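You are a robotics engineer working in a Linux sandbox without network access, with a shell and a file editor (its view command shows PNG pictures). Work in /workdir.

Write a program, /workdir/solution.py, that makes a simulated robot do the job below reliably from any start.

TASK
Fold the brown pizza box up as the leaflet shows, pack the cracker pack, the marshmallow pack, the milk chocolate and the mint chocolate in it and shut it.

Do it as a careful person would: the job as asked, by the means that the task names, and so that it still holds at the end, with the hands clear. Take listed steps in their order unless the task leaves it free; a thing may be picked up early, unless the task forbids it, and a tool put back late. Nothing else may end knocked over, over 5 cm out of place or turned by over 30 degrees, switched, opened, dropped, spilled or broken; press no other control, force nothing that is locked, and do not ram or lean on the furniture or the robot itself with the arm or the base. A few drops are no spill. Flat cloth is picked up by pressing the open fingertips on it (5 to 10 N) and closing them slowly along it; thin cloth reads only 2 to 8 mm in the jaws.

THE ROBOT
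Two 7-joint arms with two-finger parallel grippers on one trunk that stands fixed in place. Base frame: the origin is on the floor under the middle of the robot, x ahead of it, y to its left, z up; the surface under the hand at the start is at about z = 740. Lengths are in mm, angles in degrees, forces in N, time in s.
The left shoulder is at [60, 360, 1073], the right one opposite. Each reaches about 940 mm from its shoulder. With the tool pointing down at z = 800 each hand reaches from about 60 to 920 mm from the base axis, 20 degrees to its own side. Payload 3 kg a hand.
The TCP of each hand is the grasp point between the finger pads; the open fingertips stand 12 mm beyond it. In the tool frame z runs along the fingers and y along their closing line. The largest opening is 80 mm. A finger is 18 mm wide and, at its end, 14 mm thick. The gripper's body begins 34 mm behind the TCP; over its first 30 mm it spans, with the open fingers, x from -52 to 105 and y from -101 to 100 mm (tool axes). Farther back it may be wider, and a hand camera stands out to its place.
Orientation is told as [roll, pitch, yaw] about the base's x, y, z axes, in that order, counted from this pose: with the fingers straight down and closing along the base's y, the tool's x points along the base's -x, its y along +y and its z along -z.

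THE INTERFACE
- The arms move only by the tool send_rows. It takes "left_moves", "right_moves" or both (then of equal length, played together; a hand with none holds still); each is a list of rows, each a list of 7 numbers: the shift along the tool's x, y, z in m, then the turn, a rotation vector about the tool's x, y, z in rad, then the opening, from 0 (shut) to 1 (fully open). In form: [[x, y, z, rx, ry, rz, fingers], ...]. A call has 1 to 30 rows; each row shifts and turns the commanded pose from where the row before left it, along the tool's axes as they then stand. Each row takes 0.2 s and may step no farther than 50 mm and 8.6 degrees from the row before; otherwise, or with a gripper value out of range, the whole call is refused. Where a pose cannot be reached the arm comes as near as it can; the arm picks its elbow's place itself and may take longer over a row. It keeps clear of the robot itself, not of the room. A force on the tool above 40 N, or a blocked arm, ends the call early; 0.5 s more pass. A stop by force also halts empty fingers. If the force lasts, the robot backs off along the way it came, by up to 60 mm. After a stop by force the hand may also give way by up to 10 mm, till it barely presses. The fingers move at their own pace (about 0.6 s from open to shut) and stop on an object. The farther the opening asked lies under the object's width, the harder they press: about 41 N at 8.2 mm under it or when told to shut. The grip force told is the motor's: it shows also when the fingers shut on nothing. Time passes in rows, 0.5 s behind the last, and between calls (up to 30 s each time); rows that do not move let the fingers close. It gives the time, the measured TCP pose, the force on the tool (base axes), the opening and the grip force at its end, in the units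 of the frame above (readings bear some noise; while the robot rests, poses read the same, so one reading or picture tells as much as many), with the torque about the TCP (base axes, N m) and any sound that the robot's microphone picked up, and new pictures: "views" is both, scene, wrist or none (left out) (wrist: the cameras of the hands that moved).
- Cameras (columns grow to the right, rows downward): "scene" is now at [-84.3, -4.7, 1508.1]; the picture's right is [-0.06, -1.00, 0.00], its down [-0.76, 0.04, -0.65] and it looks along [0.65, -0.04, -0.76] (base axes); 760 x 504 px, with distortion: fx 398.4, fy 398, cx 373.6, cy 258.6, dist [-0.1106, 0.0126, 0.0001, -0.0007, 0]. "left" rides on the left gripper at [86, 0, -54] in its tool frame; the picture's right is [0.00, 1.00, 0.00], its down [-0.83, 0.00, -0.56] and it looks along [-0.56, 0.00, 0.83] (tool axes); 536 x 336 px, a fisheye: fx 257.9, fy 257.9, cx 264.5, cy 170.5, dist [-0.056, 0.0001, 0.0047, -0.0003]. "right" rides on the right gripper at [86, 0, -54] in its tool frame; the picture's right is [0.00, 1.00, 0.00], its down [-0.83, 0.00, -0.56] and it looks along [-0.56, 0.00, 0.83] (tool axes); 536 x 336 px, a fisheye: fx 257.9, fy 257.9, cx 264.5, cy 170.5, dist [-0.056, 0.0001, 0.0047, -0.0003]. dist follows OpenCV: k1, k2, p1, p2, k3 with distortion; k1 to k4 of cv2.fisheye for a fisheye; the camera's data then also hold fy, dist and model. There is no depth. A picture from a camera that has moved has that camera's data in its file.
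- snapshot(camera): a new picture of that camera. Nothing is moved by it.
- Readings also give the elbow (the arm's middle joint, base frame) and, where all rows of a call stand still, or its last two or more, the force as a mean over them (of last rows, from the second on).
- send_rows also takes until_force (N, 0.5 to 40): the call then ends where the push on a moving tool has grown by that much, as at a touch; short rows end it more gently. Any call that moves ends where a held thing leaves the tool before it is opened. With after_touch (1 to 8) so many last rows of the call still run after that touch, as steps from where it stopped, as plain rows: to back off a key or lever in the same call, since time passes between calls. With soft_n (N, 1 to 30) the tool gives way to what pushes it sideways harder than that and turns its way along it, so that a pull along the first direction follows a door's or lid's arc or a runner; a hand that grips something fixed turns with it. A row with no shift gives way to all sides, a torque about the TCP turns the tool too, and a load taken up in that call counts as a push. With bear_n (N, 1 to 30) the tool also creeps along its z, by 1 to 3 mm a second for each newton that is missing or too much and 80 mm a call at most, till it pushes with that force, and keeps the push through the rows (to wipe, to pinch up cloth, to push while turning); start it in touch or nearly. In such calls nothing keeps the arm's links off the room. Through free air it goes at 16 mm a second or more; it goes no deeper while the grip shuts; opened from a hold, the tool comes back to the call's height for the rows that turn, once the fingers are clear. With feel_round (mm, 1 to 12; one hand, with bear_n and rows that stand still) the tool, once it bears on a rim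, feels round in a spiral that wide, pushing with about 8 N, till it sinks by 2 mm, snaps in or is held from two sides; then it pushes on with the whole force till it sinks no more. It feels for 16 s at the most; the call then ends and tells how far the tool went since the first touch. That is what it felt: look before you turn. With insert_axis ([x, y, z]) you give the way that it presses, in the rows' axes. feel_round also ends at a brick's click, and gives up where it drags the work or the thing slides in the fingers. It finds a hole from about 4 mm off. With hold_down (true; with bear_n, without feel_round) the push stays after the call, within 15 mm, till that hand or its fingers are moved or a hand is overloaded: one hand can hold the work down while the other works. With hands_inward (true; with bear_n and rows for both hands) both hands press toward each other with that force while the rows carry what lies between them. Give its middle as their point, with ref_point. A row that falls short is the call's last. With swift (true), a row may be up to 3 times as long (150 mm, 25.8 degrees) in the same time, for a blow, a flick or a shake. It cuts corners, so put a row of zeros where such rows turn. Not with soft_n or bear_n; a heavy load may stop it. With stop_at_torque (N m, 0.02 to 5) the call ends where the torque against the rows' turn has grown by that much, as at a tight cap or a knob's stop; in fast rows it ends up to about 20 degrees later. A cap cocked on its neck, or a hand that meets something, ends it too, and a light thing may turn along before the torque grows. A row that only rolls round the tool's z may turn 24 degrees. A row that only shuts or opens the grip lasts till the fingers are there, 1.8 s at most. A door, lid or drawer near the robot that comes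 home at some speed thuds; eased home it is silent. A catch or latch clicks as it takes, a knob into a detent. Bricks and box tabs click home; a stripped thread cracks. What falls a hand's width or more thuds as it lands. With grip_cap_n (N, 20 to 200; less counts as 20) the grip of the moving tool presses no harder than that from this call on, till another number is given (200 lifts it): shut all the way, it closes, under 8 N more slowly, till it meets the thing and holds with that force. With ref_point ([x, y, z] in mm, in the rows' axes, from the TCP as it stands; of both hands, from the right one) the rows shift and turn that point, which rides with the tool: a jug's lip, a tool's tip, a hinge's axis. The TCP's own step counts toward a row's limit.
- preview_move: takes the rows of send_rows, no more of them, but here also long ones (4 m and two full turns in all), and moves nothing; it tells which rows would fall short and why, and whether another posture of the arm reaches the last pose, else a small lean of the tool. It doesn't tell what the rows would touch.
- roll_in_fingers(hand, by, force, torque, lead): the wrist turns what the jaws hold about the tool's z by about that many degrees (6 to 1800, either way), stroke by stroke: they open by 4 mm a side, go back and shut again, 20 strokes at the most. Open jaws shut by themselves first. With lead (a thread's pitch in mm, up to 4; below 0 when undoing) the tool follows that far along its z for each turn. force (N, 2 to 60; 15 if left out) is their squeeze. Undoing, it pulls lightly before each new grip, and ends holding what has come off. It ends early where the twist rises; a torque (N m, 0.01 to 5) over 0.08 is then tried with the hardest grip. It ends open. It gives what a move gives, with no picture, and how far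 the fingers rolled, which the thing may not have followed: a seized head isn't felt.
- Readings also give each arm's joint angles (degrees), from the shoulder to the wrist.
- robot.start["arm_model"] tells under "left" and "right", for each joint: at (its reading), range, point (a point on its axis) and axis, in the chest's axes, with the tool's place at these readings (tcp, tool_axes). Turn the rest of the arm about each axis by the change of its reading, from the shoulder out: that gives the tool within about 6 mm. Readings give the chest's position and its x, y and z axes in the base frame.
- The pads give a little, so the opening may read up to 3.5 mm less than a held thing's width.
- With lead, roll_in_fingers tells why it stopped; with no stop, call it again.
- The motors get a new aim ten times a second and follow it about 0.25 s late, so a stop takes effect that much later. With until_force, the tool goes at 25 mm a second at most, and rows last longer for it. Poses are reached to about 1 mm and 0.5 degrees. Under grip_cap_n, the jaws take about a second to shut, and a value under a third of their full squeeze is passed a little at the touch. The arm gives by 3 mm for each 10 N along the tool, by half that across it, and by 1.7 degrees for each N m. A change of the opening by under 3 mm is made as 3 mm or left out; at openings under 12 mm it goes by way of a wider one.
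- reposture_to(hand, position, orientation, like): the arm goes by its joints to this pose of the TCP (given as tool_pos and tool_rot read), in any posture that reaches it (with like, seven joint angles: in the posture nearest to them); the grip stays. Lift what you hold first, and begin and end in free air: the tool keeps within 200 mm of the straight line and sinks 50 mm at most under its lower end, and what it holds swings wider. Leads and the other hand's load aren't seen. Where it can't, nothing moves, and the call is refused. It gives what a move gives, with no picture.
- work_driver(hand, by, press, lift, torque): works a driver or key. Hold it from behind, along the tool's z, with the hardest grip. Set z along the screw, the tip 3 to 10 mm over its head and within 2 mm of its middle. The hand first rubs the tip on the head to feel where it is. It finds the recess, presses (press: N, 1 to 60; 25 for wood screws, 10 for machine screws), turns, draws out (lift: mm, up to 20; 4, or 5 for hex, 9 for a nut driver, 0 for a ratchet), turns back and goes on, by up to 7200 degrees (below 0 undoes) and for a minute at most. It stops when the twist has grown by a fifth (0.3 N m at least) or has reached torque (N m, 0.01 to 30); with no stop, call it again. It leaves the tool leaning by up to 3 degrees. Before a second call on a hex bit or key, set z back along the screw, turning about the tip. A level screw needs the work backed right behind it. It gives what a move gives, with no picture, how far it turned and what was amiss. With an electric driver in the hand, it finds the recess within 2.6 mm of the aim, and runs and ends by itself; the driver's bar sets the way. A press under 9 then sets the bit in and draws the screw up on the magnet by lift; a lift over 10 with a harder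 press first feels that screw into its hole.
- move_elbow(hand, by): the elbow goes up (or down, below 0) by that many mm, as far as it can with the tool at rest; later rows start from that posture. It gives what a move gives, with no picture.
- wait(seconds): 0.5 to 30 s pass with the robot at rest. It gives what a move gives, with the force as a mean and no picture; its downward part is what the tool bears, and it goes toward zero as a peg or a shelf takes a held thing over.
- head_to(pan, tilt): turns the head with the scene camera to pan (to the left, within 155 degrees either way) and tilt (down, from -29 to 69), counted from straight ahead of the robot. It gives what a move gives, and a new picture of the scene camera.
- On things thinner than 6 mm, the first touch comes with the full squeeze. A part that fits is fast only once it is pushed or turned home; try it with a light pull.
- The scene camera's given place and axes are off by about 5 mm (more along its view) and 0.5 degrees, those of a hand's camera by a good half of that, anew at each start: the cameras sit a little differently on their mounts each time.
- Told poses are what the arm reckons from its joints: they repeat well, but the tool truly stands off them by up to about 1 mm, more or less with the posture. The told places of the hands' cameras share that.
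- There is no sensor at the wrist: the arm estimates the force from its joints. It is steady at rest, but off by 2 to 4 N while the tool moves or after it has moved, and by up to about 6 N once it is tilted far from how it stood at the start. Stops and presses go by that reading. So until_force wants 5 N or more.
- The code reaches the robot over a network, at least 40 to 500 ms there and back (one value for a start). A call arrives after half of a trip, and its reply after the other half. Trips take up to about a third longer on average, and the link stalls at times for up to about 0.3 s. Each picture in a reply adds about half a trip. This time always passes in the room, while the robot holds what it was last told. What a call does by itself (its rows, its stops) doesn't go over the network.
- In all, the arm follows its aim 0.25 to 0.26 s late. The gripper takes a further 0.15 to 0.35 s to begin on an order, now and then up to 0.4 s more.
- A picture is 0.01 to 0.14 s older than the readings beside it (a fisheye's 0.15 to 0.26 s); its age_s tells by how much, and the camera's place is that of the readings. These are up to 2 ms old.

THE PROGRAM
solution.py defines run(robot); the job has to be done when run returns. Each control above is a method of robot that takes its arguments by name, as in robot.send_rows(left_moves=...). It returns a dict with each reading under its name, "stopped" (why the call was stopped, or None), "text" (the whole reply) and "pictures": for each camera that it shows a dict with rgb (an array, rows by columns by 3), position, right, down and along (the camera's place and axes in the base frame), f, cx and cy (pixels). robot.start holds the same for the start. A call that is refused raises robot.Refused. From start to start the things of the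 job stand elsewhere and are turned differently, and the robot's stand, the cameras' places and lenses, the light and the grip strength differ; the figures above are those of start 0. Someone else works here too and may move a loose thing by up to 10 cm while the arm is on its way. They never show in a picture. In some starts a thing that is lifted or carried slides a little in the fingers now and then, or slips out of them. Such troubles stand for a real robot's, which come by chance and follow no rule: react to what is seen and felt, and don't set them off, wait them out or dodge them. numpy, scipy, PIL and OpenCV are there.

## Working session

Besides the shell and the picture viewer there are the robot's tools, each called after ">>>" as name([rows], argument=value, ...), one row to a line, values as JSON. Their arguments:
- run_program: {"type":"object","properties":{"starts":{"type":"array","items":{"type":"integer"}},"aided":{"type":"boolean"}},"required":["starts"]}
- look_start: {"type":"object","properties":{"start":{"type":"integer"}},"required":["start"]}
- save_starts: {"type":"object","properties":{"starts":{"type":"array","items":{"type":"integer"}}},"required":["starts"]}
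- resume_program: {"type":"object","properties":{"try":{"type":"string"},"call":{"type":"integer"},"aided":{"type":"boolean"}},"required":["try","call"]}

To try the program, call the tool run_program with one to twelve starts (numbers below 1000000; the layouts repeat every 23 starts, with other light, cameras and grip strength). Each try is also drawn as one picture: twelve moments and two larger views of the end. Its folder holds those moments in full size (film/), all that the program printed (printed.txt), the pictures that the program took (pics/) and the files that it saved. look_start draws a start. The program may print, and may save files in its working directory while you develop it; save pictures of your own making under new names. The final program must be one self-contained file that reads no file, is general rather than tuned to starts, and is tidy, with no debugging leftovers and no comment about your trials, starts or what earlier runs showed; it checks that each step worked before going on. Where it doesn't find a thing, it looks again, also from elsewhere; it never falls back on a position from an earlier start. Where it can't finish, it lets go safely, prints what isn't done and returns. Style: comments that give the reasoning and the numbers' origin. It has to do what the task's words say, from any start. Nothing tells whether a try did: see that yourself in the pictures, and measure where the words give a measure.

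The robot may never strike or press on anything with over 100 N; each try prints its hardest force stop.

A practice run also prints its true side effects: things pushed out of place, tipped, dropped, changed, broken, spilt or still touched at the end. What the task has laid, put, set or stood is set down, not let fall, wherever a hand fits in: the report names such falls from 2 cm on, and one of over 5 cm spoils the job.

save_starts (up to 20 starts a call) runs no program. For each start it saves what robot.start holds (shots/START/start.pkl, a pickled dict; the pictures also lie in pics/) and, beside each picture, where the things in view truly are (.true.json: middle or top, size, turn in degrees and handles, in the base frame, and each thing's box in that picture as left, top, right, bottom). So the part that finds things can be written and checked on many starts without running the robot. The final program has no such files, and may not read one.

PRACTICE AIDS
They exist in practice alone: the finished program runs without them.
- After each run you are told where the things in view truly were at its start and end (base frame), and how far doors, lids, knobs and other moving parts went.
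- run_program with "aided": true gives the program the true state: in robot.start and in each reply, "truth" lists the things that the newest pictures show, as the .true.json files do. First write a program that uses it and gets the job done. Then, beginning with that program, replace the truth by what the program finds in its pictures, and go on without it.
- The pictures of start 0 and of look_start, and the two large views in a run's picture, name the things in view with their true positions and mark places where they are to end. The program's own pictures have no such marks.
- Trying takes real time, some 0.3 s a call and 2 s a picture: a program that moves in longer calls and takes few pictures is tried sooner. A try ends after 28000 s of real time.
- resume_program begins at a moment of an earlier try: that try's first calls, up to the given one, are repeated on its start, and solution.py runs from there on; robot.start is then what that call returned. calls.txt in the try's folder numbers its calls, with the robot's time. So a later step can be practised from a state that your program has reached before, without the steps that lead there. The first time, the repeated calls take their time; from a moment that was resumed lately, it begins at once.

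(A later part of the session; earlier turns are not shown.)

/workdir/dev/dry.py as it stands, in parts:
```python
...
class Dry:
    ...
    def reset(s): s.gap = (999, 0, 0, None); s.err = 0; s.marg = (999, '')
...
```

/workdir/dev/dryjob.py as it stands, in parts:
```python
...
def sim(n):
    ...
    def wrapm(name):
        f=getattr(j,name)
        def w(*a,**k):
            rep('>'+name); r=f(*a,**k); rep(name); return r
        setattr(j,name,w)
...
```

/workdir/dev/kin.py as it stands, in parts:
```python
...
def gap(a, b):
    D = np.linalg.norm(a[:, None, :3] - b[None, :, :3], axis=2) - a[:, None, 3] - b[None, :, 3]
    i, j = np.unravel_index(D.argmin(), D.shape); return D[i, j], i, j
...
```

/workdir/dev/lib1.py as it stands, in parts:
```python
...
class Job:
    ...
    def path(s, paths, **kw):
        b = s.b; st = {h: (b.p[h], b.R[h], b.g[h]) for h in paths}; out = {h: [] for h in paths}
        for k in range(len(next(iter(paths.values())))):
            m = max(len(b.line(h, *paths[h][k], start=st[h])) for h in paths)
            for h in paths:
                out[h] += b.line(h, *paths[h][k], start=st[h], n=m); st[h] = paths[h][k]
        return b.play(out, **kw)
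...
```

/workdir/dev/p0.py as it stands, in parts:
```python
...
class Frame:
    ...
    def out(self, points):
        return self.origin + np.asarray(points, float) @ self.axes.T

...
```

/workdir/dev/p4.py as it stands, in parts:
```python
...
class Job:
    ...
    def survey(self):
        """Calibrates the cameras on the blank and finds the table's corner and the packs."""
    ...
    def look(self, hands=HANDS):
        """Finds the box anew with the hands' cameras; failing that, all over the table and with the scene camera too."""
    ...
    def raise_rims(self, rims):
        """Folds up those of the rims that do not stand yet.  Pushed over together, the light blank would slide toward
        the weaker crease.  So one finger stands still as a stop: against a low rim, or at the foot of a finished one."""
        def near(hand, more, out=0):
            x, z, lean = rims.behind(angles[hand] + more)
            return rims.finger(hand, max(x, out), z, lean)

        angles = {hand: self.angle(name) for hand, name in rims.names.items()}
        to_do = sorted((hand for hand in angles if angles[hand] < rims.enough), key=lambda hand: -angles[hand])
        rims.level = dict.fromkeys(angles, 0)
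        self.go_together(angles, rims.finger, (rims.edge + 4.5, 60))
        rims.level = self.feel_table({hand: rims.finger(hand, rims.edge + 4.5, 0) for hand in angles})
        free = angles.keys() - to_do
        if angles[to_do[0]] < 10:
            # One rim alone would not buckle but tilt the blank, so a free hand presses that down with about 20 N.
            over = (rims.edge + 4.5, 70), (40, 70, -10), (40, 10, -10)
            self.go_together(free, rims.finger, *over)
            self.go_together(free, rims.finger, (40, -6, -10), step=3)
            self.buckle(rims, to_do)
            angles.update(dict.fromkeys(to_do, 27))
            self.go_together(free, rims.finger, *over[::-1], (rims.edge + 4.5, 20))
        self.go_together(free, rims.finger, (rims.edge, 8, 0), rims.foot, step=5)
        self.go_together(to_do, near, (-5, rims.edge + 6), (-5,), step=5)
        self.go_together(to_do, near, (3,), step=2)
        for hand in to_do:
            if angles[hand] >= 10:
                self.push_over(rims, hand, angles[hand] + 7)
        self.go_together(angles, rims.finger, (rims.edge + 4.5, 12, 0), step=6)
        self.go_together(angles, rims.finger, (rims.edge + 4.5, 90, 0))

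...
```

>>> run_program(starts=[105,107,102,108], aided=true)

```text
start 105: the program ran to its end; ended at 1483 s after 778 calls; force stops 0; side effects: smores mint bar was dropped, not set down; mint chocolate was let fall 6 cm into its place; picture: runs/064_start105/film.png
truly, at the start (base frame, mm): brown pizza box middle [542.0, -115.0, 741.0], turned -142.0 degrees; cracker pack middle [821.0, -51.0, 751.0], turned -45.0 degrees; brown pizza box inside top [543.0, -116.0, 743.0], turned -142.0 degrees; marshmallow pack middle [721.0, 11.0, 752.0], turned -46.0 degrees; milk chocolate middle [679.0, 158.0, 748.0], turned -72.0 degrees; mint chocolate middle [565.0, 131.0, 748.0], turned -14.0 degrees; brown pizza box back wall middle [609.0, -200.0, 741.0], turned to -0.0 degrees (shut 90.0, open 0.0); brown pizza box right back ear middle [528.0, -263.0, 741.0], turned to 0.0 degrees (shut 90.0, open 0.0); brown pizza box lid middle [673.0, -280.0, 741.0], turned to 0.0 degrees (shut 90.0, open 0.0); brown pizza box right lid wing middle [602.0, -341.0, 741.0], turned to 0.0 degrees (shut 90.0, open 0.0); brown pizza box right side middle [461.0, -179.0, 741.0], turned to 0.0 degrees (shut 90.0, open 0.0); brown pizza box left back ear middle [690.0, -135.0, 741.0], turned to 0.0 degrees (shut 90.0, open 0.0); brown pizza box left lid wing middle [748.0, -225.0, 741.0], turned to 0.0 degrees (shut 90.0, open 0.0); brown pizza box left side middle [623.0, -51.0, 741.0], turned to 0.0 degrees (shut 90.0, open 0.0); brown pizza box lid flap middle [734.0, -358.0, 741.0], turned to 0.0 degrees (shut 90.0, open 0.0); brown pizza box front wall middle [475.0, -30.0, 741.0], turned to -0.0 degrees (shut 90.0, open 0.0)
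truly, at the end (base frame, mm): brown pizza box middle [446.0, -74.0, 741.0], turned -90.0 degrees; cracker pack middle [491.0, -76.0, 754.0], turned -90.0 degrees; brown pizza box inside top [448.0, -74.0, 743.0], turned -90.0 degrees; marshmallow pack middle [417.0, -73.0, 755.0], turned -1.0 degrees; milk chocolate middle [491.0, -71.0, 773.0], turned 89.0 degrees; mint chocolate middle [419.0, -12.0, 751.0], turned 0.0 degrees; brown pizza box right side middle [445.0, -153.0, 766.0], turned to 89.0 degrees (shut 90.0, open 0.0); brown pizza box right back ear middle [530.0, -127.0, 766.0], turned to 83.0 degrees (shut 90.0, open 0.0); brown pizza box right lid wing middle [660.0, -150.0, 760.0], turned to 88.5 degrees (shut 90.0, open 0.0); brown pizza box wall top middle [365.0, -73.0, 790.0], turned to 85.1 degrees (shut 90.0, open 0.0); brown pizza box inner wall middle [369.0, -73.0, 766.0], turned to 94.0 degrees (shut 90.0, open 0.0); brown pizza box front wall middle [361.0, -73.0, 766.0], turned to 89.4 degrees (shut 90.0, open 0.0); brown pizza box back wall middle [554.0, -74.0, 741.0], turned to 0.0 degrees (shut 90.0, open 0.0)
truly, parts that move: brown pizza box back wall turns from 90 (shut) to 0 (open) degrees: -0 at the start, -0.9 to 2.3 on the way, 0 at the end; brown pizza box right back ear turns from 90 (shut) to 0 (open) degrees: 0 at the start, -9.7 to 147.7 on the way, 83 at the end; brown pizza box lid turns from 90 (shut) to 0 (open) degrees: 0 at the start, -1 to 1.8 on the way, -0 at the end; brown pizza box right lid wing turns from 90 (shut) to 0 (open) degrees: 0 at the start, 0 to 153.7 on the way, 88.5 at the end; brown pizza box right side turns from 90 (shut) to 0 (open) degrees: 0 at the start, 0 to 140.7 on the way, 89 at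 the end; brown pizza box left back ear turns from 90 (shut) to 0 (open) degrees: 0 at the start, -8.3 to 148.4 on the way, 86.5 at the end; brown pizza box left lid wing turns from 90 (shut) to 0 (open) degrees: 0 at the start, 0 to 155.3 on the way, 89.5 at the end; brown pizza box left side turns from 90 (shut) to 0 (open) degrees: 0 at the start, 0 to 140.1 on the way, 89 at the end
survey 13 t19; set_out 79 t134; ONE left; fold_sides 149 t284; fold_ears 183 t354; 210 ['roll_in'] stopped in row 4 (left hand): the held thing left the tool; 
216 ['roll_in'] stopped in row 4 (left hand): the held thing left the tool; 
fold_front 250 t486; ONE right; Letting go, since the fingers missed the edge.
263 ['let_go'] stopped in row 2 (left hand): the arm was blocked (arm near 
264 ['let_go'] stopped in row 4 (left hand): the arm was blocked (hand on s
265 ['let_go']   (row 2: the arm would meet the other arm; short by 3.0 mm and 0.0 degrees)
266 ['let_go']   (row 1: the arm would meet the other arm; short by 8.0 mm and 0.0 degrees)
fold_wings 307 t593; fold_flap 344 t663; DROP crac -83; The cracker pack slipped out.
DROP crac -35; The cracker pack slipped out.
DROP mars -53; The marshmallow pack slipped out.
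DROP mars -105; The marshmallow pack slipped out.
DROP milk -105; The milk chocolate slipped out.
DROP milk -92; The milk chocolate slipped out.
DROP mint -63; The mint chocolate slipped out.
Letting go, since the mint chocolate could not be taken.
Letting go, since the mint chocolate could not be taken.
Letting go, since the mint chocolate could not be taken.
Letting go, since the mint chocolate could not be taken.
726 reposture_to REFUSED it found no way there; nothing moved
Letting go, since the mint chocolate could not be taken.
Letting go, since the mint chocolate could not be taken.
Letting go, since the mint chocolate could not be taken.
pack 775 t1476; Stopped at packing: it did not work in 8 goes.  Not done: packing, shutting the lid.
let_go 777 t1479;

start 107: the program ran to its end; ended at 1558 s after 804 calls; force stops 4, the hardest at 44 N; side effects: marshmallow pack was let fall 4 cm into its place; mint chocolate was let fall 4 cm into its place; picture: runs/064_start107/film.png
truly, at the start (base frame, mm): brown pizza box middle [518.0, -94.0, 741.0], turned -110.0 degrees; cracker pack middle [852.0, 61.0, 751.0], turned 169.0 degrees; brown pizza box inside top [520.0, -95.0, 743.0], turned -110.0 degrees; marshmallow pack middle [705.0, 227.0, 752.0], turned -7.0 degrees; milk chocolate middle [610.0, 123.0, 748.0], turned -18.0 degrees; mint chocolate middle [694.0, 71.0, 748.0], turned 69.0 degrees; brown pizza box right back ear middle [584.0, -228.0, 741.0], turned to 0.0 degrees (shut 90.0, open 0.0); brown pizza box right lid wing middle [688.0, -255.0, 741.0], turned to 0.0 degrees (shut 90.0, open 0.0); brown pizza box back wall middle [620.0, -131.0, 741.0], turned to -0.0 degrees (shut 90.0, open 0.0); brown pizza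 box lid middle [717.0, -167.0, 741.0], turned to 0.0 degrees (shut 90.0, open 0.0); brown pizza box right side middle [483.0, -191.0, 741.0], turned to 0.0 degrees (shut 90.0, open 0.0); brown pizza box lid flap middle [809.0, -200.0, 741.0], turned to 0.0 degrees (shut 90.0, open 0.0); brown pizza box left front ear middle [450.0, 40.0, 741.0], turned to -0.0 degrees (shut 90.0, open 0.0); brown pizza box left lid wing middle [751.0, -80.0, 741.0], turned to 0.0 degrees (shut 90.0, open 0.0); brown pizza box left side middle [553.0, 3.0, 741.0], turned to 0.0 degrees (shut 90.0, open 0.0); brown pizza box left back ear middle [654.0, -35.0, 741.0], turned to 0.0 degrees (shut 90.0, open 0.0)
truly, at the end (base frame, mm): brown pizza box inside top [462.0, -101.0, 743.0], turned -90.0 degrees; brown pizza box right lid wing middle [464.0, -176.0, 769.0], turned to 88.7 degrees (shut 90.0, open 0.0); brown pizza box right side middle [460.0, -180.0, 766.0], turned to 89.4 degrees (shut 90.0, open 0.0); brown pizza box lid middle [467.0, -101.0, 788.0], turned to 93.6 degrees (shut 90.0, open 0.0); brown pizza box wall top middle [379.0, -100.0, 790.0], turned to 84.9 degrees (shut 90.0, open 0.0); brown pizza box back wall middle [546.0, -102.0, 766.0], turned to 87.4 degrees (shut 90.0, open 0.0); brown pizza box lid flap middle [388.0, -100.0, 767.0], turned to 86.0 degrees (shut 90.0, open 0.0); brown pizza box inner wall middle [383.0, -100.0, 766.0], turned to 94.2 degrees (shut 90.0, open 0.0); brown pizza box front wall middle [376.0, -100.0, 766.0], turned to 89.4 degrees (shut 90.0, open 0.0)
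truly, parts that move: brown pizza box right back ear turns from 90 (shut) to 0 (open) degrees: 0 at the start, -7.6 to 147.3 on the way, 89.5 at the end; brown pizza box right lid wing turns from 90 (shut) to 0 (open) degrees: 0 at the start, 0 to 155.8 on the way, 88.7 at the end; brown pizza box back wall turns from 90 (shut) to 0 (open) degrees: -0 at the start, -0.9 to 90.5 on the way, 87.4 at the end; brown pizza box lid turns from 90 (shut) to 0 (open) degrees: 0 at the start, -1 to 93.6 on the way, 93.6 at the end; brown pizza box right side turns from 90 (shut) to 0 (open) degrees: 0 at the start, 0 to 139.8 on the way, 89.4 at the end; brown pizza box lid flap turns from 90 (shut) to 0 (open) degrees: 0 at the start, 0 to 104.1 on the way, 86 at the end; brown pizza box left front ear turns from 90 (shut) to 0 (open) degrees: -0 at the start, -6.2 to 147.8 on the way, 89.6 at the end; brown pizza box left lid wing turns from 90 (shut) to 0 (open) degrees: 0 at the start, 0 to 156 on the way, 88.7 at the end
survey 13 t20; set_out 79 t129; ONE right; 82 ['feel_table'] stopped in row 8 (right hand): the force on the tool passed 
113 ['push_over'] stopped in row 7 (right hand): the force on the tool passed 
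fold_sides 152 t285; fold_ears 186 t356; 217 ['roll_in'] stopped in row 3 (left hand): the held thing left the tool; 
218 ['roll_in'] stopped in row 2 (left hand): the held thing left the tool; 
220 ['roll_in'] stopped in row 4 (left hand): the held thing left the tool; 
fold_front 233 t454; ONE left; 331 ['raise_rims'] stopped in row 6 (left hand): the force on the tool passed i
334 ['push_over'] stopped in row 15 (left hand): the force on the tool passed 
fold_wings 376 t748; fold_flap 413 t820; 421 ['move_pack'] stopped in row 5 (left hand): the held thing left the tool; 
The cracker pack slipped out.
DROP crac -107; The cracker pack slipped out.
DROP mars -96; The marshmallow pack slipped out.
DROP mars -66; The marshmallow pack slipped out.
580 ['move_pack'] stopped in row 5 (left hand): the held thing left the tool; 
The milk chocolate slipped out.
DROP milk -64; The milk chocolate slipped out.
DROP mint -80; The mint chocolate slipped out.
681 reposture_to REFUSED it found no way there; nothing moved
DROP mint -70; The mint chocolate slipped out.
Letting go, since the mint chocolate could not be taken.
Letting go, since the mint chocolate could not be taken.
pack 759 t1458; shut 800 t1546; The box is folded, packed and shut.
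let_go 802 t1550;

start 102: the program ran to its end; ended at 476 s after 250 calls; force stops 0; side effects: none; picture: runs/064_start102/film.png
truly, at the start (base frame, mm): brown pizza box middle [507.0, -164.0, 741.0], turned -113.0 degrees; cracker pack middle [822.0, 71.0, 751.0], turned 51.0 degrees; brown pizza box inside top [509.0, -164.0, 743.0], turned -113.0 degrees; marshmallow pack middle [701.0, 135.0, 752.0], turned -178.0 degrees; milk chocolate middle [547.0, 24.0, 748.0], turned -66.0 degrees; mint chocolate middle [528.0, 121.0, 748.0], turned -133.0 degrees; brown pizza box back wall middle [607.0, -206.0, 741.0], turned to -0.0 degrees (shut 90.0, open 0.0); brown pizza box right side middle [467.0, -259.0, 741.0], turned to 0.0 degrees (shut 90.0, open 0.0); brown pizza box right back ear middle [566.0, -300.0, 741.0], turned to 0.0 degrees (shut 90.0, open 0.0); brown pizza box left side middle [547.0, -68.0, 741.0], turned to -0.0 degrees (shut 90.0, open 0.0); brown pizza box left back ear middle [646.0, -110.0, 741.0], turned to 0.0 degrees (shut 90.0, open 0.0); brown pizza box lid middle [702.0, -245.0, 741.0], turned to 0.0 degrees (shut 90.0, open 0.0); brown pizza box front wall middle [407.0, -122.0, 741.0], turned to -0.0 degrees (shut 90.0, open 0.0); brown pizza box right lid wing middle [668.0, -332.0, 741.0], turned to 0.0 degrees (shut 90.0, open 0.0); brown pizza box right front ear middle [366.0, -216.0, 741.0], turned to -0.0 degrees (shut 90.0, open 0.0); brown pizza box wall top middle [382.0, -111.0, 741.0], turned to -0.0 degrees (shut 90.0, open 0.0)
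truly, at the end (base frame, mm): brown pizza box middle [499.0, -104.0, 742.0], turned -89.0 degrees; cracker pack middle [816.0, 222.0, 751.0], turned 51.0 degrees; brown pizza box inside top [501.0, -104.0, 743.0], turned -89.0 degrees; marshmallow pack middle [701.0, 135.0, 752.0], turned -178.0 degrees; milk chocolate middle [607.0, 84.0, 748.0], turned -26.0 degrees; mint chocolate middle [528.0, 121.0, 748.0], turned -133.0 degrees; brown pizza box right side middle [501.0, -184.0, 766.0], turned to 89.0 degrees (shut 90.0, open 0.0); brown pizza box right back ear middle [584.0, -155.0, 766.0], turned to 83.6 degrees (shut 90.0, open 0.0); brown pizza box wall top middle [418.0, -106.0, 790.0], turned to 86.6 degrees (shut 90.0, open 0.0); brown pizza box inner wall middle [422.0, -106.0, 766.0], turned to 92.5 degrees (shut 90.0, open 0.0); brown pizza box front wall middle [415.0, -106.0, 766.0], turned to 89.4 degrees (shut 90.0, open 0.0); brown pizza box right lid wing middle [716.0, -193.0, 742.0], turned to 0.7 degrees (shut 90.0, open 0.0); brown pizza box back wall middle [608.0, -102.0, 742.0], turned to -0.0 degrees (shut 90.0, open 0.0)
truly, parts that move: brown pizza box back wall turns from 90 (shut) to 0 (open) degrees: -0 at the start, -0.8 to 3.2 on the way, -0 at the end; brown pizza box right side turns from 90 (shut) to 0 (open) degrees: 0 at the start, 0 to 141.3 on the way, 89 at the end; brown pizza box right back ear turns from 90 (shut) to 0 (open) degrees: 0 at the start, -10.9 to 148.1 on the way, 83.6 at the end; brown pizza box left side turns from 90 (shut) to 0 (open) degrees: -0 at the start, -0 to 141 on the way, 89 at the end; brown pizza box left back ear turns from 90 (shut) to 0 (open) degrees: 0 at the start, -10.3 to 147.5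 on the way, 86.3 at the end; brown pizza box lid turns from 90 (shut) to 0 (open) degrees: 0 at the start, 0 to 1.1 on the way, 0 at the end; brown pizza box front wall turns from 90 (shut) to 0 (open) degrees: -0 at the start, -0 to 91.3 on the way, 89.4 at the end; brown pizza box right lid wing turns from 90 (shut) to 0 (open) degrees: 0 at the start, 0 to 0.7 on the way, 0.7 at the end
survey 13 t19; set_out 79 t132; ONE right; fold_sides 148 t277; fold_ears 182 t346; 214 ['roll_in'] stopped in row 3 (left hand): the held thing left the tool; 
fold_front 227 t436; ONE left; Letting go, since the fingers missed the edge.
240 ['let_go'] stopped in row 2 (left hand): the arm was blocked (hand on s
241 ['let_go'] stopped in row 4 (left hand): the arm was blocked (arm near 
242 ['let_go'] stopped in row 4 (left hand): the arm was blocked (arm near 
fold_wings 242 t464; Stopped at folding the wings: stopped in row 4 (left hand): the arm was blocked (arm near the other arm); the commanded pose is now the measured one.  Not done: folding the wings, folding the flap, packing, shutting the lid.
244 ['let_go']   (row 1: the arm would meet the other arm; short by 8.0 mm and 0.0 degrees)
245 ['let_go']  (row 1: the arm would meet the other arm; short by 10.0 mm and 0.0 degrees)
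let_go 245 t467; 246 []  (row 1: the arm would meet the other arm; short by 34.0 mm and 0.0 degrees)
247 []  (row 1: the arm would meet the other arm; short by 34.0 mm and 0.0 degrees)

start 108: the program ran to its end; ended at 655 s after 346 calls; force stops 0; side effects: none; picture: runs/064_start108/film.png
truly, at the start (base frame, mm): brown pizza box middle [544.0, -37.0, 741.0], turned -138.0 degrees; cracker pack middle [735.0, 48.0, 751.0], turned -152.0 degrees; brown pizza box inside top [545.0, -39.0, 743.0], turned -138.0 degrees; marshmallow pack middle [882.0, 154.0, 752.0], turned 81.0 degrees; milk chocolate middle [528.0, 164.0, 748.0], turned 49.0 degrees; mint chocolate middle [675.0, 189.0, 748.0], turned 170.0 degrees; brown pizza box right lid wing middle [620.0, -258.0, 741.0], turned to 0.0 degrees (shut 90.0, open 0.0); brown pizza box right back ear middle [541.0, -186.0, 741.0], turned to 0.0 degrees (shut 90.0, open 0.0); brown pizza box lid middle [687.0, -193.0, 741.0], turned to 0.0 degrees (shut 90.0, open 0.0); brown pizza box back wall middle [617.0, -117.0, 741.0], turned to -0.0 degrees (shut 90.0, open 0.0); brown pizza box inner wall middle [435.0, 83.0, 741.0], turned to -0.0 degrees (shut 90.0, open 0.0); brown pizza box left front ear middle [546.0, 113.0, 741.0], turned to -0.0 degrees (shut 90.0, open 0.0); brown pizza box right side middle [468.0, -107.0, 741.0], turned to 0.0 degrees (shut 90.0, open 0.0); brown pizza box wall top middle [453.0, 63.0, 741.0], turned to -0.0 degrees (shut 90.0, open 0.0); brown pizza box lid flap middle [753.0, -266.0, 741.0], turned to 0.0 degrees (shut 90.0, open 0.0); brown pizza box left lid wing middle [758.0, -133.0, 741.0], turned to 0.0 degrees (shut 90.0, open 0.0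)
truly, at the end (base frame, mm): brown pizza box middle [515.0, -132.0, 742.0], turned -87.0 degrees; cracker pack middle [761.0, 132.0, 751.0], turned -153.0 degrees; brown pizza box inside top [517.0, -132.0, 743.0], turned -87.0 degrees; marshmallow pack middle [804.0, 253.0, 752.0], turned 81.0 degrees; milk chocolate middle [587.0, 188.0, 748.0], turned 48.0 degrees; mint chocolate middle [675.0, 189.0, 748.0], turned 170.0 degrees; brown pizza box right side middle [519.0, -211.0, 766.0], turned to 88.9 degrees (shut 90.0, open 0.0); brown pizza box wall top middle [434.0, -136.0, 790.0], turned to 85.2 degrees (shut 90.0, open 0.0); brown pizza box right back ear middle [601.0, -180.0, 766.0], turned to 83.4 degrees (shut 90.0, open 0.0); brown pizza box inner wall middle [438.0, -136.0, 766.0], turned to 93.9 degrees (shut 90.0, open 0.0); brown pizza box front wall middle [431.0, -137.0, 766.0], turned to 89.4 degrees (shut 90.0, open 0.0); brown pizza box back wall middle [623.0, -126.0, 742.0], turned to -0.0 degrees (shut 90.0, open 0.0); brown pizza box right lid wing middle [733.0, -194.0, 760.0], turned to 90.7 degrees (shut 90.0, open 0.0); brown pizza box left back ear middle [594.0, -75.0, 766.0], turned to 86.5 degrees (shut 90.0, open 0.0); brown pizza box left side middle [510.0, -52.0, 766.0], turned to 88.9 degrees (shut 90.0, open 0.0)
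truly, parts that move: brown pizza box right lid wing turns from 90 (shut) to 0 (open) degrees: 0 at the start, 0 to 158.4 on the way, 90.7 at the end; brown pizza box right back ear turns from 90 (shut) to 0 (open) degrees: 0 at the start, -4.8 to 147.8 on the way, 83.4 at the end; brown pizza box lid turns from 90 (shut) to 0 (open) degrees: 0 at the start, -1 to 0.3 on the way, 0 at the end; brown pizza box back wall turns from 90 (shut) to 0 (open) degrees: -0 at the start, -0.9 to 1.5 on the way, -0 at the end; brown pizza box inner wall turns from 90 (shut) to 0 (open) degrees: -0 at the start, -0 to 107.7 on the way, 93.9 at the end; brown pizza box left front ear turns from 90 (shut) to 0 (open) degrees: -0 at the start, -6.3 to 148.4 on the way, 89.6 at the end; brown pizza box right side turns from 90 (shut) to 0 (open) degrees: 0 at the start, 0 to 137.9 on the way, 88.9 at the end; brown pizza box wall top turns from 90 (shut) to 0 (open) degrees: -0 at the start, -0 to 97.8 on the way, 85.2 at the end
survey 13 t20; set_out 79 t131; ONE left; fold_sides 149 t278; fold_ears 183 t348; 215 ['roll_in'] stopped in row 4 (left hand): the held thing left the tool; 
fold_front 228 t438; ONE right; 232 ['fold_pair']  (row 6: the arm would meet the other arm; short by 30.0 mm and 0.0 degrees)
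233 ['fold_pair']  (row 1: the arm would meet the other arm; short by 16.0 mm and 0.0 degrees)
Letting go, since a pose is out of reach.
236 ['look']   (row 1: the arm would meet the other arm; short by 9.0 mm and 0.0 degrees)
308 ['buckle']   (row 1: the arm would meet the other arm; short by 5.0 mm and 0.0 degrees)
309 ['buckle']  (row 1: the arm would meet the other arm; short by 35.0 mm and 1.0 degrees)
Letting go, since a pose is out of reach.
311 ['let_go'] stopped in row 3 (left hand): the arm was blocked (hand on t
312 ['let_go'] stopped in row 6 (left hand): the arm was blocked (arm near   (row 6: the arm would meet the other arm; short by 6.0 mm and 0.0 degrees)
313 ['let_go']   (row 4: the arm would meet the other arm; short by 4.0 mm and 0.0 degrees)
314 ['let_go']   (row 1: the arm would meet the other arm; short by 8.0 mm and 0.0 degrees)
Letting go, since the fingers missed the edge.
333 ['let_go'] stopped in row 2 (left hand): the arm was blocked (hand on s
334 ['let_go']   (row 2: the arm would meet the other arm; short by 4.0 mm and 0.0 degrees)
335 ['let_go']   (row 1: the arm would meet the other arm; short by 9.0 mm and 0.0 degrees)
336 ['look']  (row 1: the arm would meet the other arm; short by 31.0 mm and 0.0 degrees)
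337 ['look']  (row 1: the arm would meet the other arm; short by 22.0 mm and 0.0 degrees)
fold_wings 342 t644; Stopped at folding the wings: it did not work in 5 goes.  Not done: folding the wings, folding the flap, packing, shutting the lid.
let_go 344 t649;
```

```bash
cd /workdir; for s in 102 107; do echo == $s; awk '/!! ONE/{n++} n==2' runs/064_start$s/log.txt | grep -v "snapshot\|>> look\|>> locate" | cut -c1-190 | head -24; done; echo == sides 102;  awk '/!! ONE/{n++} n==1' runs/064_start102/log.txt | grep -v "snapshot\|>> look\|>> locate" | cut -c1-190 | head -24
```

```text
== 102
   !! ONE left
228 t439 L7R7 | [-128, 226, 72] F[0, 0, 0] o0.0 | [126, 227, 73] F[0, 1, 2] o0.0 
      >> feel_table
229 t440 L3R3 | [-128, 227, 17] F[-1, -1, 1] o0.0 | [127, 228, 18] F[-1, 2, 1] o0.0 
230 t443 L9R9 | [-128, 226, 13] F[-1, 0, 3] o0.0 | [127, 228, 13] F[0, 1, 3] o0.0 
231 t445 R6 | [-128, 227, 13] F[1, 0, 3] o0.0 | [47, 227, 23] F[-1, 1, 1] o0.0 
232 t447 R6 | [-128, 227, 13] F[1, 1, 2] o0.0 | [46, 229, 16] F[4, -4, 18] o0.0 
      >> buckle
233 t448 L2 | [-127, 226, 14] F[0, 0, 0] o0.0 | [46, 229, 16] F[4, -4, 18] o0.0 
234 t451 L10 | [-121, 226, 14] F[-4, 0, 1] o0.0 | [46, 229, 16] F[4, -4, 18] o0.0 
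235 t452 L4 | [-120, 227, 14] F[-10, 0, 2] o0.0 | [46, 229, 16] F[4, -4, 17] o0.0 
236 t454 L5 | [-120, 227, 20] F[-7, 1, -3] o0.0 | [46, 229, 16] F[4, -4, 18] o0.0 
237 t457 L13 | [-116, 229, 20] F[-17, 0, -1] o0.0 | [50, 231, 16] F[9, -2, 17] o0.0 
238 t459 L6 | [-116, 229, 20] F[-17, 0, -1] o0.0 | [50, 231, 16] F[9, -2, 17] o0.0 
   !! buckle Trouble('the fingers missed the edge')
      >> let_go
239 t460 L3R3 | [-116, 229, 20] F[-17, 0, -1] o0.0 | [50, 231, 16] F[9, -2, 17] o0.0 
240 t461 L5R5 | [-114, 228, 22] F[0, 1, 0] o0.0 | [50, 231, 17] F[-1, 1, 2] o0.0 stopped in row 2 (left hand): the arm was blocked (hand on something outsid
241 t462 L8R8 | [-107, 228, 21] F[0, 1, -1] o0.0 | [50, 230, 17] F[0, 2, 2] o0.0 stopped in row 4 (left hand): the arm was blocked (arm near the other arm);
242 t464 L8R8 | [-106, 227, 22] F[0, 1, 0] o0.0 | [50, 231, 17] F[0, 1, 1] o0.0 stopped in row 4 (left hand): the arm was blocked (arm near the other arm);
   !! let_go Trouble('stopped in row 4 (left hand): the arm was blocked (arm near the other arm); the commanded pose is now the measured one')
   !! fold_pair Trouble('stopped in row 4 (left hand): the arm was blocked (arm near the other arm); the commanded pose is now the measured one')
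   !! fold_wings Trouble('stopped in row 4 (left hand): the arm was blocked (arm near the other arm); the commanded pose is now the measured one')
  >> let_go
== 107
   !! ONE left
234 t458 L7R7 | [-127, 227, 73] F[2, -1, 0] o0.0 | [126, 227, 74] F[-2, 1, 2] o0.0 
      >> feel_table
235 t459 L3R3 | [-127, 227, 18] F[1, -1, 0] o0.0 | [125, 227, 18] F[-1, -1, 0] o0.0 
236 t462 L9R9 | [-127, 227, 13] F[0, -1, 2] o0.0 | [125, 227, 13] F[-1, -1, 2] o0.0 
237 t463 R6 | [-127, 227, 13] F[0, -1, 2] o0.0 | [46, 227, 23] F[0, 1, 1] o0.0 
238 t465 R6 | [-127, 227, 13] F[0, 1, 1] o0.0 | [46, 227, 16] F[1, -6, 17] o0.0 
      >> buckle
239 t466 L1 | [-126, 226, 13] F[0, 0, 0] o0.0 | [46, 227, 16] F[1, -6, 17] o0.0 
240 t469 L10 | [-123, 229, 13] F[-13, 0, 0] o0.0 | [47, 228, 16] F[4, -2, 16] o0.0 
241 t471 L5 | [-123, 228, 19] F[-10, 2, -4] o0.0 | [47, 228, 16] F[4, -2, 17] o0.0 
242 t474 L11 | [-119, 230, 20] F[-20, 0, -2] o0.0 | [51, 229, 16] F[9, -2, 16] o0.0 
243 t475 L4 | [-119, 230, 20] F[-20, 0, -2] o0.0 | [51, 229, 16] F[9, -2, 16] o0.0 
244 t477 L4 | [-119, 230, 20] F[-19, 0, -2] o0.0 | [51, 229, 16] F[9, -2, 16] o0.0 
245 t478 L5 | [-119, 230, 20] F[-19, 0, -2] o0.0 | [51, 229, 16] F[9, -2, 16] o0.0 
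246 t480 L5 | [-119, 230, 20] F[-19, 0, -2] o0.0 | [51, 229, 16] F[9, -2, 16] o0.0 
247 t485 L20 | [-119, 230, 20] F[-19, 0, -2] o0.0 | [51, 229, 16] F[10, -2, 16] o0.0 
248 t487 L6 | [-137, 227, 13] F[1, 0, 0] o0.0 | [48, 229, 16] F[6, 0, 15] o0.0 
249 t488 L3 | [-143, 226, 17] F[1, 0, -1] o0.0 | [48, 229, 16] F[6, 0, 16] o0.0 
250 t489 L2 | [-149, 226, 13] F[2, 1, 0] o0.0 | [48, 229, 16] F[6, 0, 16] o0.0 
251 t491 R7 | [-149, 227, 13] F[1, 0, -1] o0.0 | [125, 227, 21] F[-2, 1, 2] o0.0 
252 t493 L3R3 | [-149, 227, 80] F[0, 1, -2] o0.0 | [127, 227, 101] F[-1, 0, 1] o0.0 
      >> rims_stand
253 t494 L1R1 | [-149, 227, 99] F[1, 0, -1] o0.0 | [126, 227, 121] F[-2, 0, 0] o0.0 
== sides 102
   !! ONE right
80 t135 L5R5 | [-139, 24, 73] F[0, 0, 1] o0.0 | [138, 24, 73] F[1, 1, 2] o0.0 
      >> feel_table
81 t136 L3R3 | [-139, 24, 18] F[0, 0, -1] o0.0 | [139, 24, 17] F[-1, 1, 0] o0.0 
82 t139 L8R8 | [-139, 24, 13] F[-1, 1, 0] o0.0 | [138, 25, 13] F[-1, 0, 1] o0.0 
83 t141 L7 | [-47, 25, 24] F[1, 1, 1] o0.0 | [139, 25, 13] F[-1, 0, 0] o0.0 
84 t142 L6 | [-46, 25, 16] F[-5, -3, 20] o0.0 | [139, 24, 13] F[-1, 0, 0] o0.0 
      >> buckle
85 t143 R1 | [-46, 25, 16] F[-4, -3, 20] o0.0 | [138, 25, 14] F[-1, 0, 0] o0.0 
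86 t146 R10 | [-47, 25, 16] F[-5, -3, 20] o0.0 | [136, 25, 14] F[12, -1, 2] o0.0 
87 t148 R5 | [-47, 25, 16] F[-5, -3, 20] o0.0 | [135, 25, 20] F[13, 1, -1] o0.0 
88 t150 R8 | [-49, 26, 16] F[-10, -3, 22] o0.0 | [133, 26, 21] F[20, 1, 0] o0.0 
89 t151 R3 | [-49, 26, 16] F[-12, -3, 22] o0.0 | [132, 26, 21] F[23, 1, 0] o0.0 
90 t156 R21 | [-50, 27, 16] F[-11, -2, 22] o0.0 | [112, 26, 53] F[14, -3, 12] o0.0 
91 t158 R6 | [-48, 27, 16] F[-6, 0, 20] o0.0 | [126, 24, 40] F[-1, 0, 2] o0.0 
92 t159 R3 | [-47, 27, 16] F[-6, 0, 20] o0.0 | [133, 25, 44] F[-1, 0, 1] o0.0 
93 t160 R2 | [-47, 27, 16] F[-5, 0, 19] o0.0 | [140, 24, 36] F[0, 1, 2] o0.0 
94 t162 L8 | [-139, 24, 22] F[-1, 0, 1] o0.0 | [140, 25, 36] F[-1, 0, 1] o0.0 
95 t164 L3R3 | [-140, 24, 103] F[-1, 0, -1] o0.0 | [140, 25, 103] F[-2, 0, 1] o0.0 
      >> rims_stand
96 t165 L1R1 | [-140, 25, 120] F[0, 1, -1] o0.0 | [140, 25, 121] F[0, 0, 1] o0.0 
97 t166 L3R3 | [-129, 39, 233] F[0, 0, -2] o79.9 | [130, 40, 233] F[-1, 0, 2] o79.6 
98 t167 reposture_to left | [-129, 40, 233] F[0, 0, -2] o79.9 | [130, 40, 233] F[-1, 0, 2] o79.6 [-32, 34, 74, 117, -39, 59, -29] 
99 t168 reposture_to right | [-130, 40, 233] F[0, 0, -2] o79.9 | [130, 40, 232] F[0, 0, 2] o79.6 [-75, 31, 93, 134, -39, 55, -47] 
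```

```bash
cd /workdir; cat dev/dryjob.py; cat dev/kin.py | head -80
```

```text
"""dry run of the real program's motions, perception replaced by truth"""
import sys; sys.path.insert(0,'/workdir/dev')
import dry
exec(open('/workdir/dev/vt.py').read())
for f in ('p2','p3','p4'): exec(open(f'/workdir/dev/{f}.py').read())
import pickle; T=pickle.load(open('/workdir/dev/tables.pkl','rb'))
VERB='-v' in sys.argv; NOMOVE='-n' in sys.argv
def sim(n):
    R=dry.Dry(n); R.head_to=lambda **k: None; out=[]
    class J(Job):
        def view(s,c): return None
        def locate(s,**k): return True
        def measure(s,n,unclear=None): return s.angle(n)
        def see_packs(s,h):
            for k,f in s.packs.items():
                if k not in s.packed: s.packs[k]=Frame(*f.origin[:2],top_at(f.origin,s.supports()),f.yaw)
            return list(s.packs)
        def roll_in(s): s.arms.clicks=2; Job.roll_in(s)
        def find_packs(s,*a): pass
        def check_pinch(s,*a): pass
        def feel_table(s,p): return dict.fromkeys(p,0.3)
        def survey(s):
            s.stand_aside(*HANDS); s.box=tframe(n); s.table=Frame(*T[n]); s.places=plan_places(s.table); t=truth(n)
            s.packs={k:Frame(*t[k]['centre'][:2],740,t[k]['yaw']) for k in PACKS}
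        def pick(s,name):
            g=s.grasp_for(name)[1]
            if g: s.arms.opening=lambda h: g.width+0.5
            g=Job.pick(s,name); s.g=g; return g
        def move_pack(s,name,k,into=False):
            a=s.packs[name]; c=s.grasp_for(name)[0]; Job.move_pack(s,name,k,into); b=s.packs[name]
            if b.origin[2]<741: out.append(f"{name[:3]}/{s.g.hand[0]}{c:.0f}>({b.origin[0]:.0f},{b.origin[1]:.0f})")
    j=J(R)
    def force(h):
        if not j.box or j.arms.aim[h].p[2]>770: return 0*X
        p=j.box.into(j.arms.aim[h].p+12*j.arms.aim[h].R[:,2]); 
        if p[1]>290: return j.box.axes@Y*1.8*max(0,341-p[1])
        return j.box.axes@X*SIDE[h]*3*max(0,(135.5 if p[1]<100 else 123.5)-abs(p[0]))
    j.arms.force=force
    def wrapm(name):
        f=getattr(j,name)
        def w(*a,**k):
            rep('>'+name); r=f(*a,**k); rep(name); return r
        setattr(j,name,w)
    def rep(tag):
        if VERB and R.gap[0]<999: R.report(tag); return
        if R.gap[0]<22 or R.err>1.5 or R.marg[0]<3: out.append(f"[{tag} g{R.gap[0]:.0f} e{R.err:.0f} {R.marg[0]:.0f}{R.marg[1]}]")
        R.reset()
    for m in 'look move_pack carry raise_rims turn_ears hold_down lift_front crease_top roll_in clamp drag raise_back lower_lid tuck_flap'.split(): wrapm(m)
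    if NOMOVE: R.A['left'].ik=R.A['right'].ik=lambda p,R_,q,*a,**k:(q,0); R.check=lambda:None; R.reset(); R.marg=(999,'')
    try:
        for st in (j.survey,j.set_out)+(() if NOMOVE else (j.fold_sides,j.fold_ears,j.fold_front,j.fold_wings,j.fold_flap,j.pack,j.shut)): st()
    except Trouble as e: out.append('TROUBLE '+str(e))
    print(n,f't{R.t:.0f}',*out,flush=True); return j
if __name__=='__main__':
    for n in [int(a) for a in sys.argv[1:] if a[0]!='-'] or range(23): sim(n)
import pickle, numpy as np, math
from scipy.spatial.transform import Rotation as Rot
ST = pickle.load(open('/workdir/shots/17/start.pkl', 'rb'))
def rod(a, t):
    K = np.array([[0, -a[2], a[1]], [a[2], 0, -a[0]], [-a[1], a[0], 0]]); return np.eye(3) + math.sin(t) * K + (1 - math.cos(t)) * K @ K
class Arm:
    def __init__(s, h, st=ST):
        m = st['arm_model'][h]; s.h = h; s.q0 = np.array(m['at']); s.lim = np.array(m['range']); o = np.array(st['chest position'])
        s.P = np.array(m['point']) + o; s.A = np.array(m['axis']); s.A /= np.linalg.norm(s.A, axis=1)[:, None]
        s.t = np.array(m['tcp']) + o; s.T = np.array(m['tool_axes']).T
    def fk(s, q):
        R, p = np.eye(3), np.zeros(3); P = []; A = []
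        for i in range(7):
            P.append(R @ s.P[i] + p); A.append(R @ s.A[i])
            Q = rod(s.A[i], math.radians(q[i] - s.q0[i])); p = p + R @ (s.P[i] - Q @ s.P[i]); R = R @ Q
        return R @ s.t + p, R @ s.T, np.array(P), np.array(A)
    def jac(s, q):
        t, T, P, A = s.fk(q); return t, T, np.vstack([np.cross(A, t - P).T / 300, A.T])
    def ik(s, p, R, q, like=None, it=30):
        q = np.array(q, float)
        for k in range(it):
            t, T, J = s.jac(q); e = np.r_[(p - t) / 300, Rot.from_matrix(R @ T.T).as_rotvec()]
            Ji = J.T @ np.linalg.inv(J @ J.T + 1e-4 * np.eye(6)); d = Ji @ e
            if like is not None and k < it - 5: d += 0.5 * (np.eye(7) - Ji @ J) @ np.radians(like - q)
            d *= min(1, 0.3 / (abs(d).max() + 1e-9)); q = np.clip(q + np.degrees(d), *s.lim.T)
            if like is None and abs(e).max() < 2e-4: break
        return q, np.linalg.norm(e[:3]) * 300
    def balls(s, q, g=30):
        t, T, P, A = s.fk(q); B = []
        for y in (-75, -40, 0, 40, 75):
            for z in (-60, -78): B.append((*(t + T @ [0, y, z]), 31))
        B += [(*(t + T @ [x, 0, z]), r) for x, z, r in ((-35, -65, 20), (85, -62, 22), (60, -85, 20), (0, -125, 46), (0, -170, 48), (0, -215, 50), (0, -240, 48))]
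        B += [(*(t + T @ [0, k * (g / 2 + 10), z]), 14) for k in (-1, 1) for z in (0, -20)]
        w, el = P[5], P[3]; u = (el - w) / np.linalg.norm(el - w); n = A[5] * (-1 if s.h == 'left' else 1)
        f = A[4] * np.sign(A[4] @ u)
        B += [(*w, 52), (*(w + n * 50), 52), (*(w + n * 75 + f * 30), 45), (*(w + n * 85 + f * 90), 38), (*(w + n * 65 + f * 150), 42), (*(w + n * 20 + f * 210), 58), (*(w + f * 280), 60), (*(w + f * 350), 60), (*el, 75)]
        return np.array(B)
def gap(a, b):
    D = np.linalg.norm(a[:, None, :3] - b[None, :, :3], axis=2) - a[:, None, 3] - b[None, :, 3]
    i, j = np.unravel_index(D.argmin(), D.shape); return D[i, j], i, j
if __name__ == '__main__':
    import sys, re, glob
    L, R = Arm('left'), Arm('right'); prev = None
    for l in open(glob.glob(f'/workdir/runs/{sys.argv[1]}*/joints.txt')[0]):
        v = list(map(int, re.findall(r'-?\d+', l))); ql, qr = np.array(v[4:11]), np.array(v[14:21])
        if prev is not None and abs(np.r_[ql, qr] - prev).max() < 4: continue
        out = ''
        if prev is not None:
            for A, q0, q1 in ((L, prev[:7], ql), (R, prev[7:], qr)):
                a, b = A.fk(q0), A.fk(q1); rv = Rot.from_matrix(a[1].T @ b[1]).as_rotvec(); q = q0
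                for k in np.linspace(0, 1, 15)[1:]: q, _ = A.ik(a[0] + (b[0] - a[0]) * k, a[1] @ Rot.from_rotvec(rv * k).as_matrix(), q)
                out += f' {q1} pred-err {np.round(q - q1).astype(int)[:3]}'
        prev = np.r_[ql, qr]
        print(v[0], np.round(gap(L.balls(ql), R.balls(qr))), out)
```

```bash
cd /workdir; cat dev/dry.py; cat > /tmp/g.py <<'E'
import sys; sys.path.insert(0,'/workdir/dev')
src=open('/workdir/dev/dryjob.py').read().split("if __name__")[0]
src=src.replace("for st in (j.survey,j.set_out)+(() if NOMOVE else (j.fold_sides,j.fold_ears,j.fold_front,j.fold_wings,j.fold_flap,j.pack,j.shut)): st()","go(j,R,out)")
src=src.replace("for m in 'look move_pack carry raise_rims turn_ears hold_down lift_front crease_top roll_in clamp drag raise_back lower_lid tuck_flap'.split(): wrapm(m)","")
p4=open('/workdir/dev/p4.py').read()
X_,LEAN=sys.argv[1:3]
p4=p4.replace('(40, 70, -10), (40, 10, -10)',f'({X_}, 70, {LEAN}), ({X_}, 10, {LEAN})').replace('(40, -6, -10)',f'({X_}, 2, {LEAN})')
open('/tmp/p4t.py','w').write(p4)
src=src.replace("exec(open(f'/workdir/dev/{f}.py').read())","exec(open(f'/workdir/dev/{f}.py' if f!='p4' else '/tmp/p4t.py').read())")
exec(src)
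def go(j,R,out):
    j.survey(); j.box=j.places[0]
    for part,f in (('side',j.fold_sides),('wing',j.fold_wings)):
        for h in (None,'left','right'):
            j.folds={f'{h} {part}':88} if h else {}
            j.look(); R.reset(); f(); out.append(f'{part}-{h} g{R.gap[0]:.0f}')
for n in map(int,sys.argv[3:]): sim(n)
E
python3 /tmp/g.py 40 -10 10 13 15 16; python3 /tmp/g.py 52 3 10 13 15 16
```

```text
"""kinematic stand-in for the robot: min-norm IK, reports arm-arm gap, reach and joint margins"""
import sys, os, pickle; sys.path.insert(0,'/workdir/dev')
from kin import *
R0_ = np.diag([-1.0, 1.0, -1.0])
class Dry:
    class Refused(Exception): pass
    dry = True
    def __init__(s, n=17, q=None):
        st = pickle.load(open(f'/workdir/shots/{n}/start.pkl', 'rb')); s.st = st
        s.A = {h: Arm(h, st) for h in ('left', 'right')}; s.q = {h: np.array((q or {}).get(h, st[h + '_joint angles']), float) for h in s.A}
        s.cmd = {h: s.A[h].fk(s.q[h])[:2] for h in s.A}; s.g = {h: 1 for h in s.A}; s.t = 0; s.reset()
        s.start = dict(st); s.start.update(s.reply())
    def reset(s): s.gap = (999, 0, 0, None); s.err = 0; s.marg = (999, '')
    def reply(s):
        r = dict(time_s=s.t, stopped=None, text='', pictures={})
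        for h in s.A:
            p, R = s.cmd[h]
            r.update({h + '_tool_pos': list(p), h + '_tool_rot': list(Rot.from_matrix(R @ R0_.T).as_euler('xyz', degrees=True)), h + '_contact_force': [0, 0, 0], h + '_moment': [0, 0, 0], h + '_opening': s.g[h] * 80, h + '_grip_force': 0, h + '_joint angles': list(s.q[h])})
        return r
    def check(s):
        g = gap(*[s.A[h].balls(s.q[h], s.g[h] * 80) for h in s.A])
        if g[0] < s.gap[0]: s.gap = (g[0], int(g[1]), int(g[2]), [np.round(s.cmd[h][0]).astype(int).tolist() for h in s.A])
        for h in s.A:
            m = np.minimum(s.q[h] - s.A[h].lim[:, 0], s.A[h].lim[:, 1] - s.q[h])
            if m.min() < s.marg[0]: s.marg = (m.min(), h[0] + str(m.argmin() + 1))
    def send_rows(s, left_moves=None, right_moves=None, **kw):
        mv = {h: m for h, m in (('left', left_moves), ('right', right_moves)) if m}
        for k in range(len(next(iter(mv.values())))):
            for h, m in mv.items():
                p, R = s.cmd[h]; row = np.array(m[k]); p = p + R @ row[:3] * 1000; R = R @ Rot.from_rotvec(row[3:6]).as_matrix()
                assert np.linalg.norm(row[:3]) <= 0.0501 and np.linalg.norm(row[3:6]) <= math.radians(8.6), row
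                s.cmd[h] = (p, R); s.g[h] = row[6]; s.q[h], e = s.A[h].ik(p, R, s.q[h], it=8); s.err = max(s.err, e)
            s.t += 0.2; s.check()
        s.t += 0.9; return s.reply()
    def reposture_to(s, hand, position, orientation, like):
        p, R = np.array(position), Rot.from_euler('xyz', orientation, degrees=True).as_matrix() @ R0_
        like = np.array(like, float); q0 = s.q[hand]; q, e = s.A[hand].ik(p, R, like, like, 60); s.err = max(s.err, e); s.cmd[hand] = (p, R)
        for k in np.linspace(0, 1, 10): s.q[hand] = q0 + (q - q0) * k; s.check()
        s.t += 3; return s.reply()
    def wait(s, seconds): s.t += seconds; return s.reply()
    def snapshot(s, camera): r = s.reply(); r['pictures'] = {camera: None}; return r
    def report(s, tag):
        print(f'{str(tag):14.14s} t{s.t:4.0f} gap {s.gap[0]:4.0f} {s.gap[1:]} err {s.err:.0f} lim {s.marg[0]:.0f}{s.marg[1]}', *[np.round(s.q[h]).astype(int).tolist() for h in s.A]); s.reset()
10 t515 side-None g66 side-left g-4 side-right g-4 wing-None g57 wing-left g-13 wing-right g-14
13 t514 side-None g66 side-left g-4 side-right g-4 wing-None g57 wing-left g-14 wing-right g-14
15 t515 side-None g66 side-left g-4 side-right g-4 wing-None g57 wing-left g-14 wing-right g-14
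16 t515 side-None g66 side-left g-4 side-right g-4 wing-None g57 wing-left g-14 wing-right g-14
10 t514 side-None g66 side-left g63 side-right g63 wing-None g57 wing-left g53 wing-right g53
13 t514 side-None g66 side-left g63 side-right g63 wing-None g57 wing-left g53 wing-right g53
15 t514 side-None g66 side-left g63 side-right g63 wing-None g57 wing-left g53 wing-right g53
16 t514 side-None g66 side-left g63 side-right g63 wing-None g57 wing-left g53 wing-right g53
```

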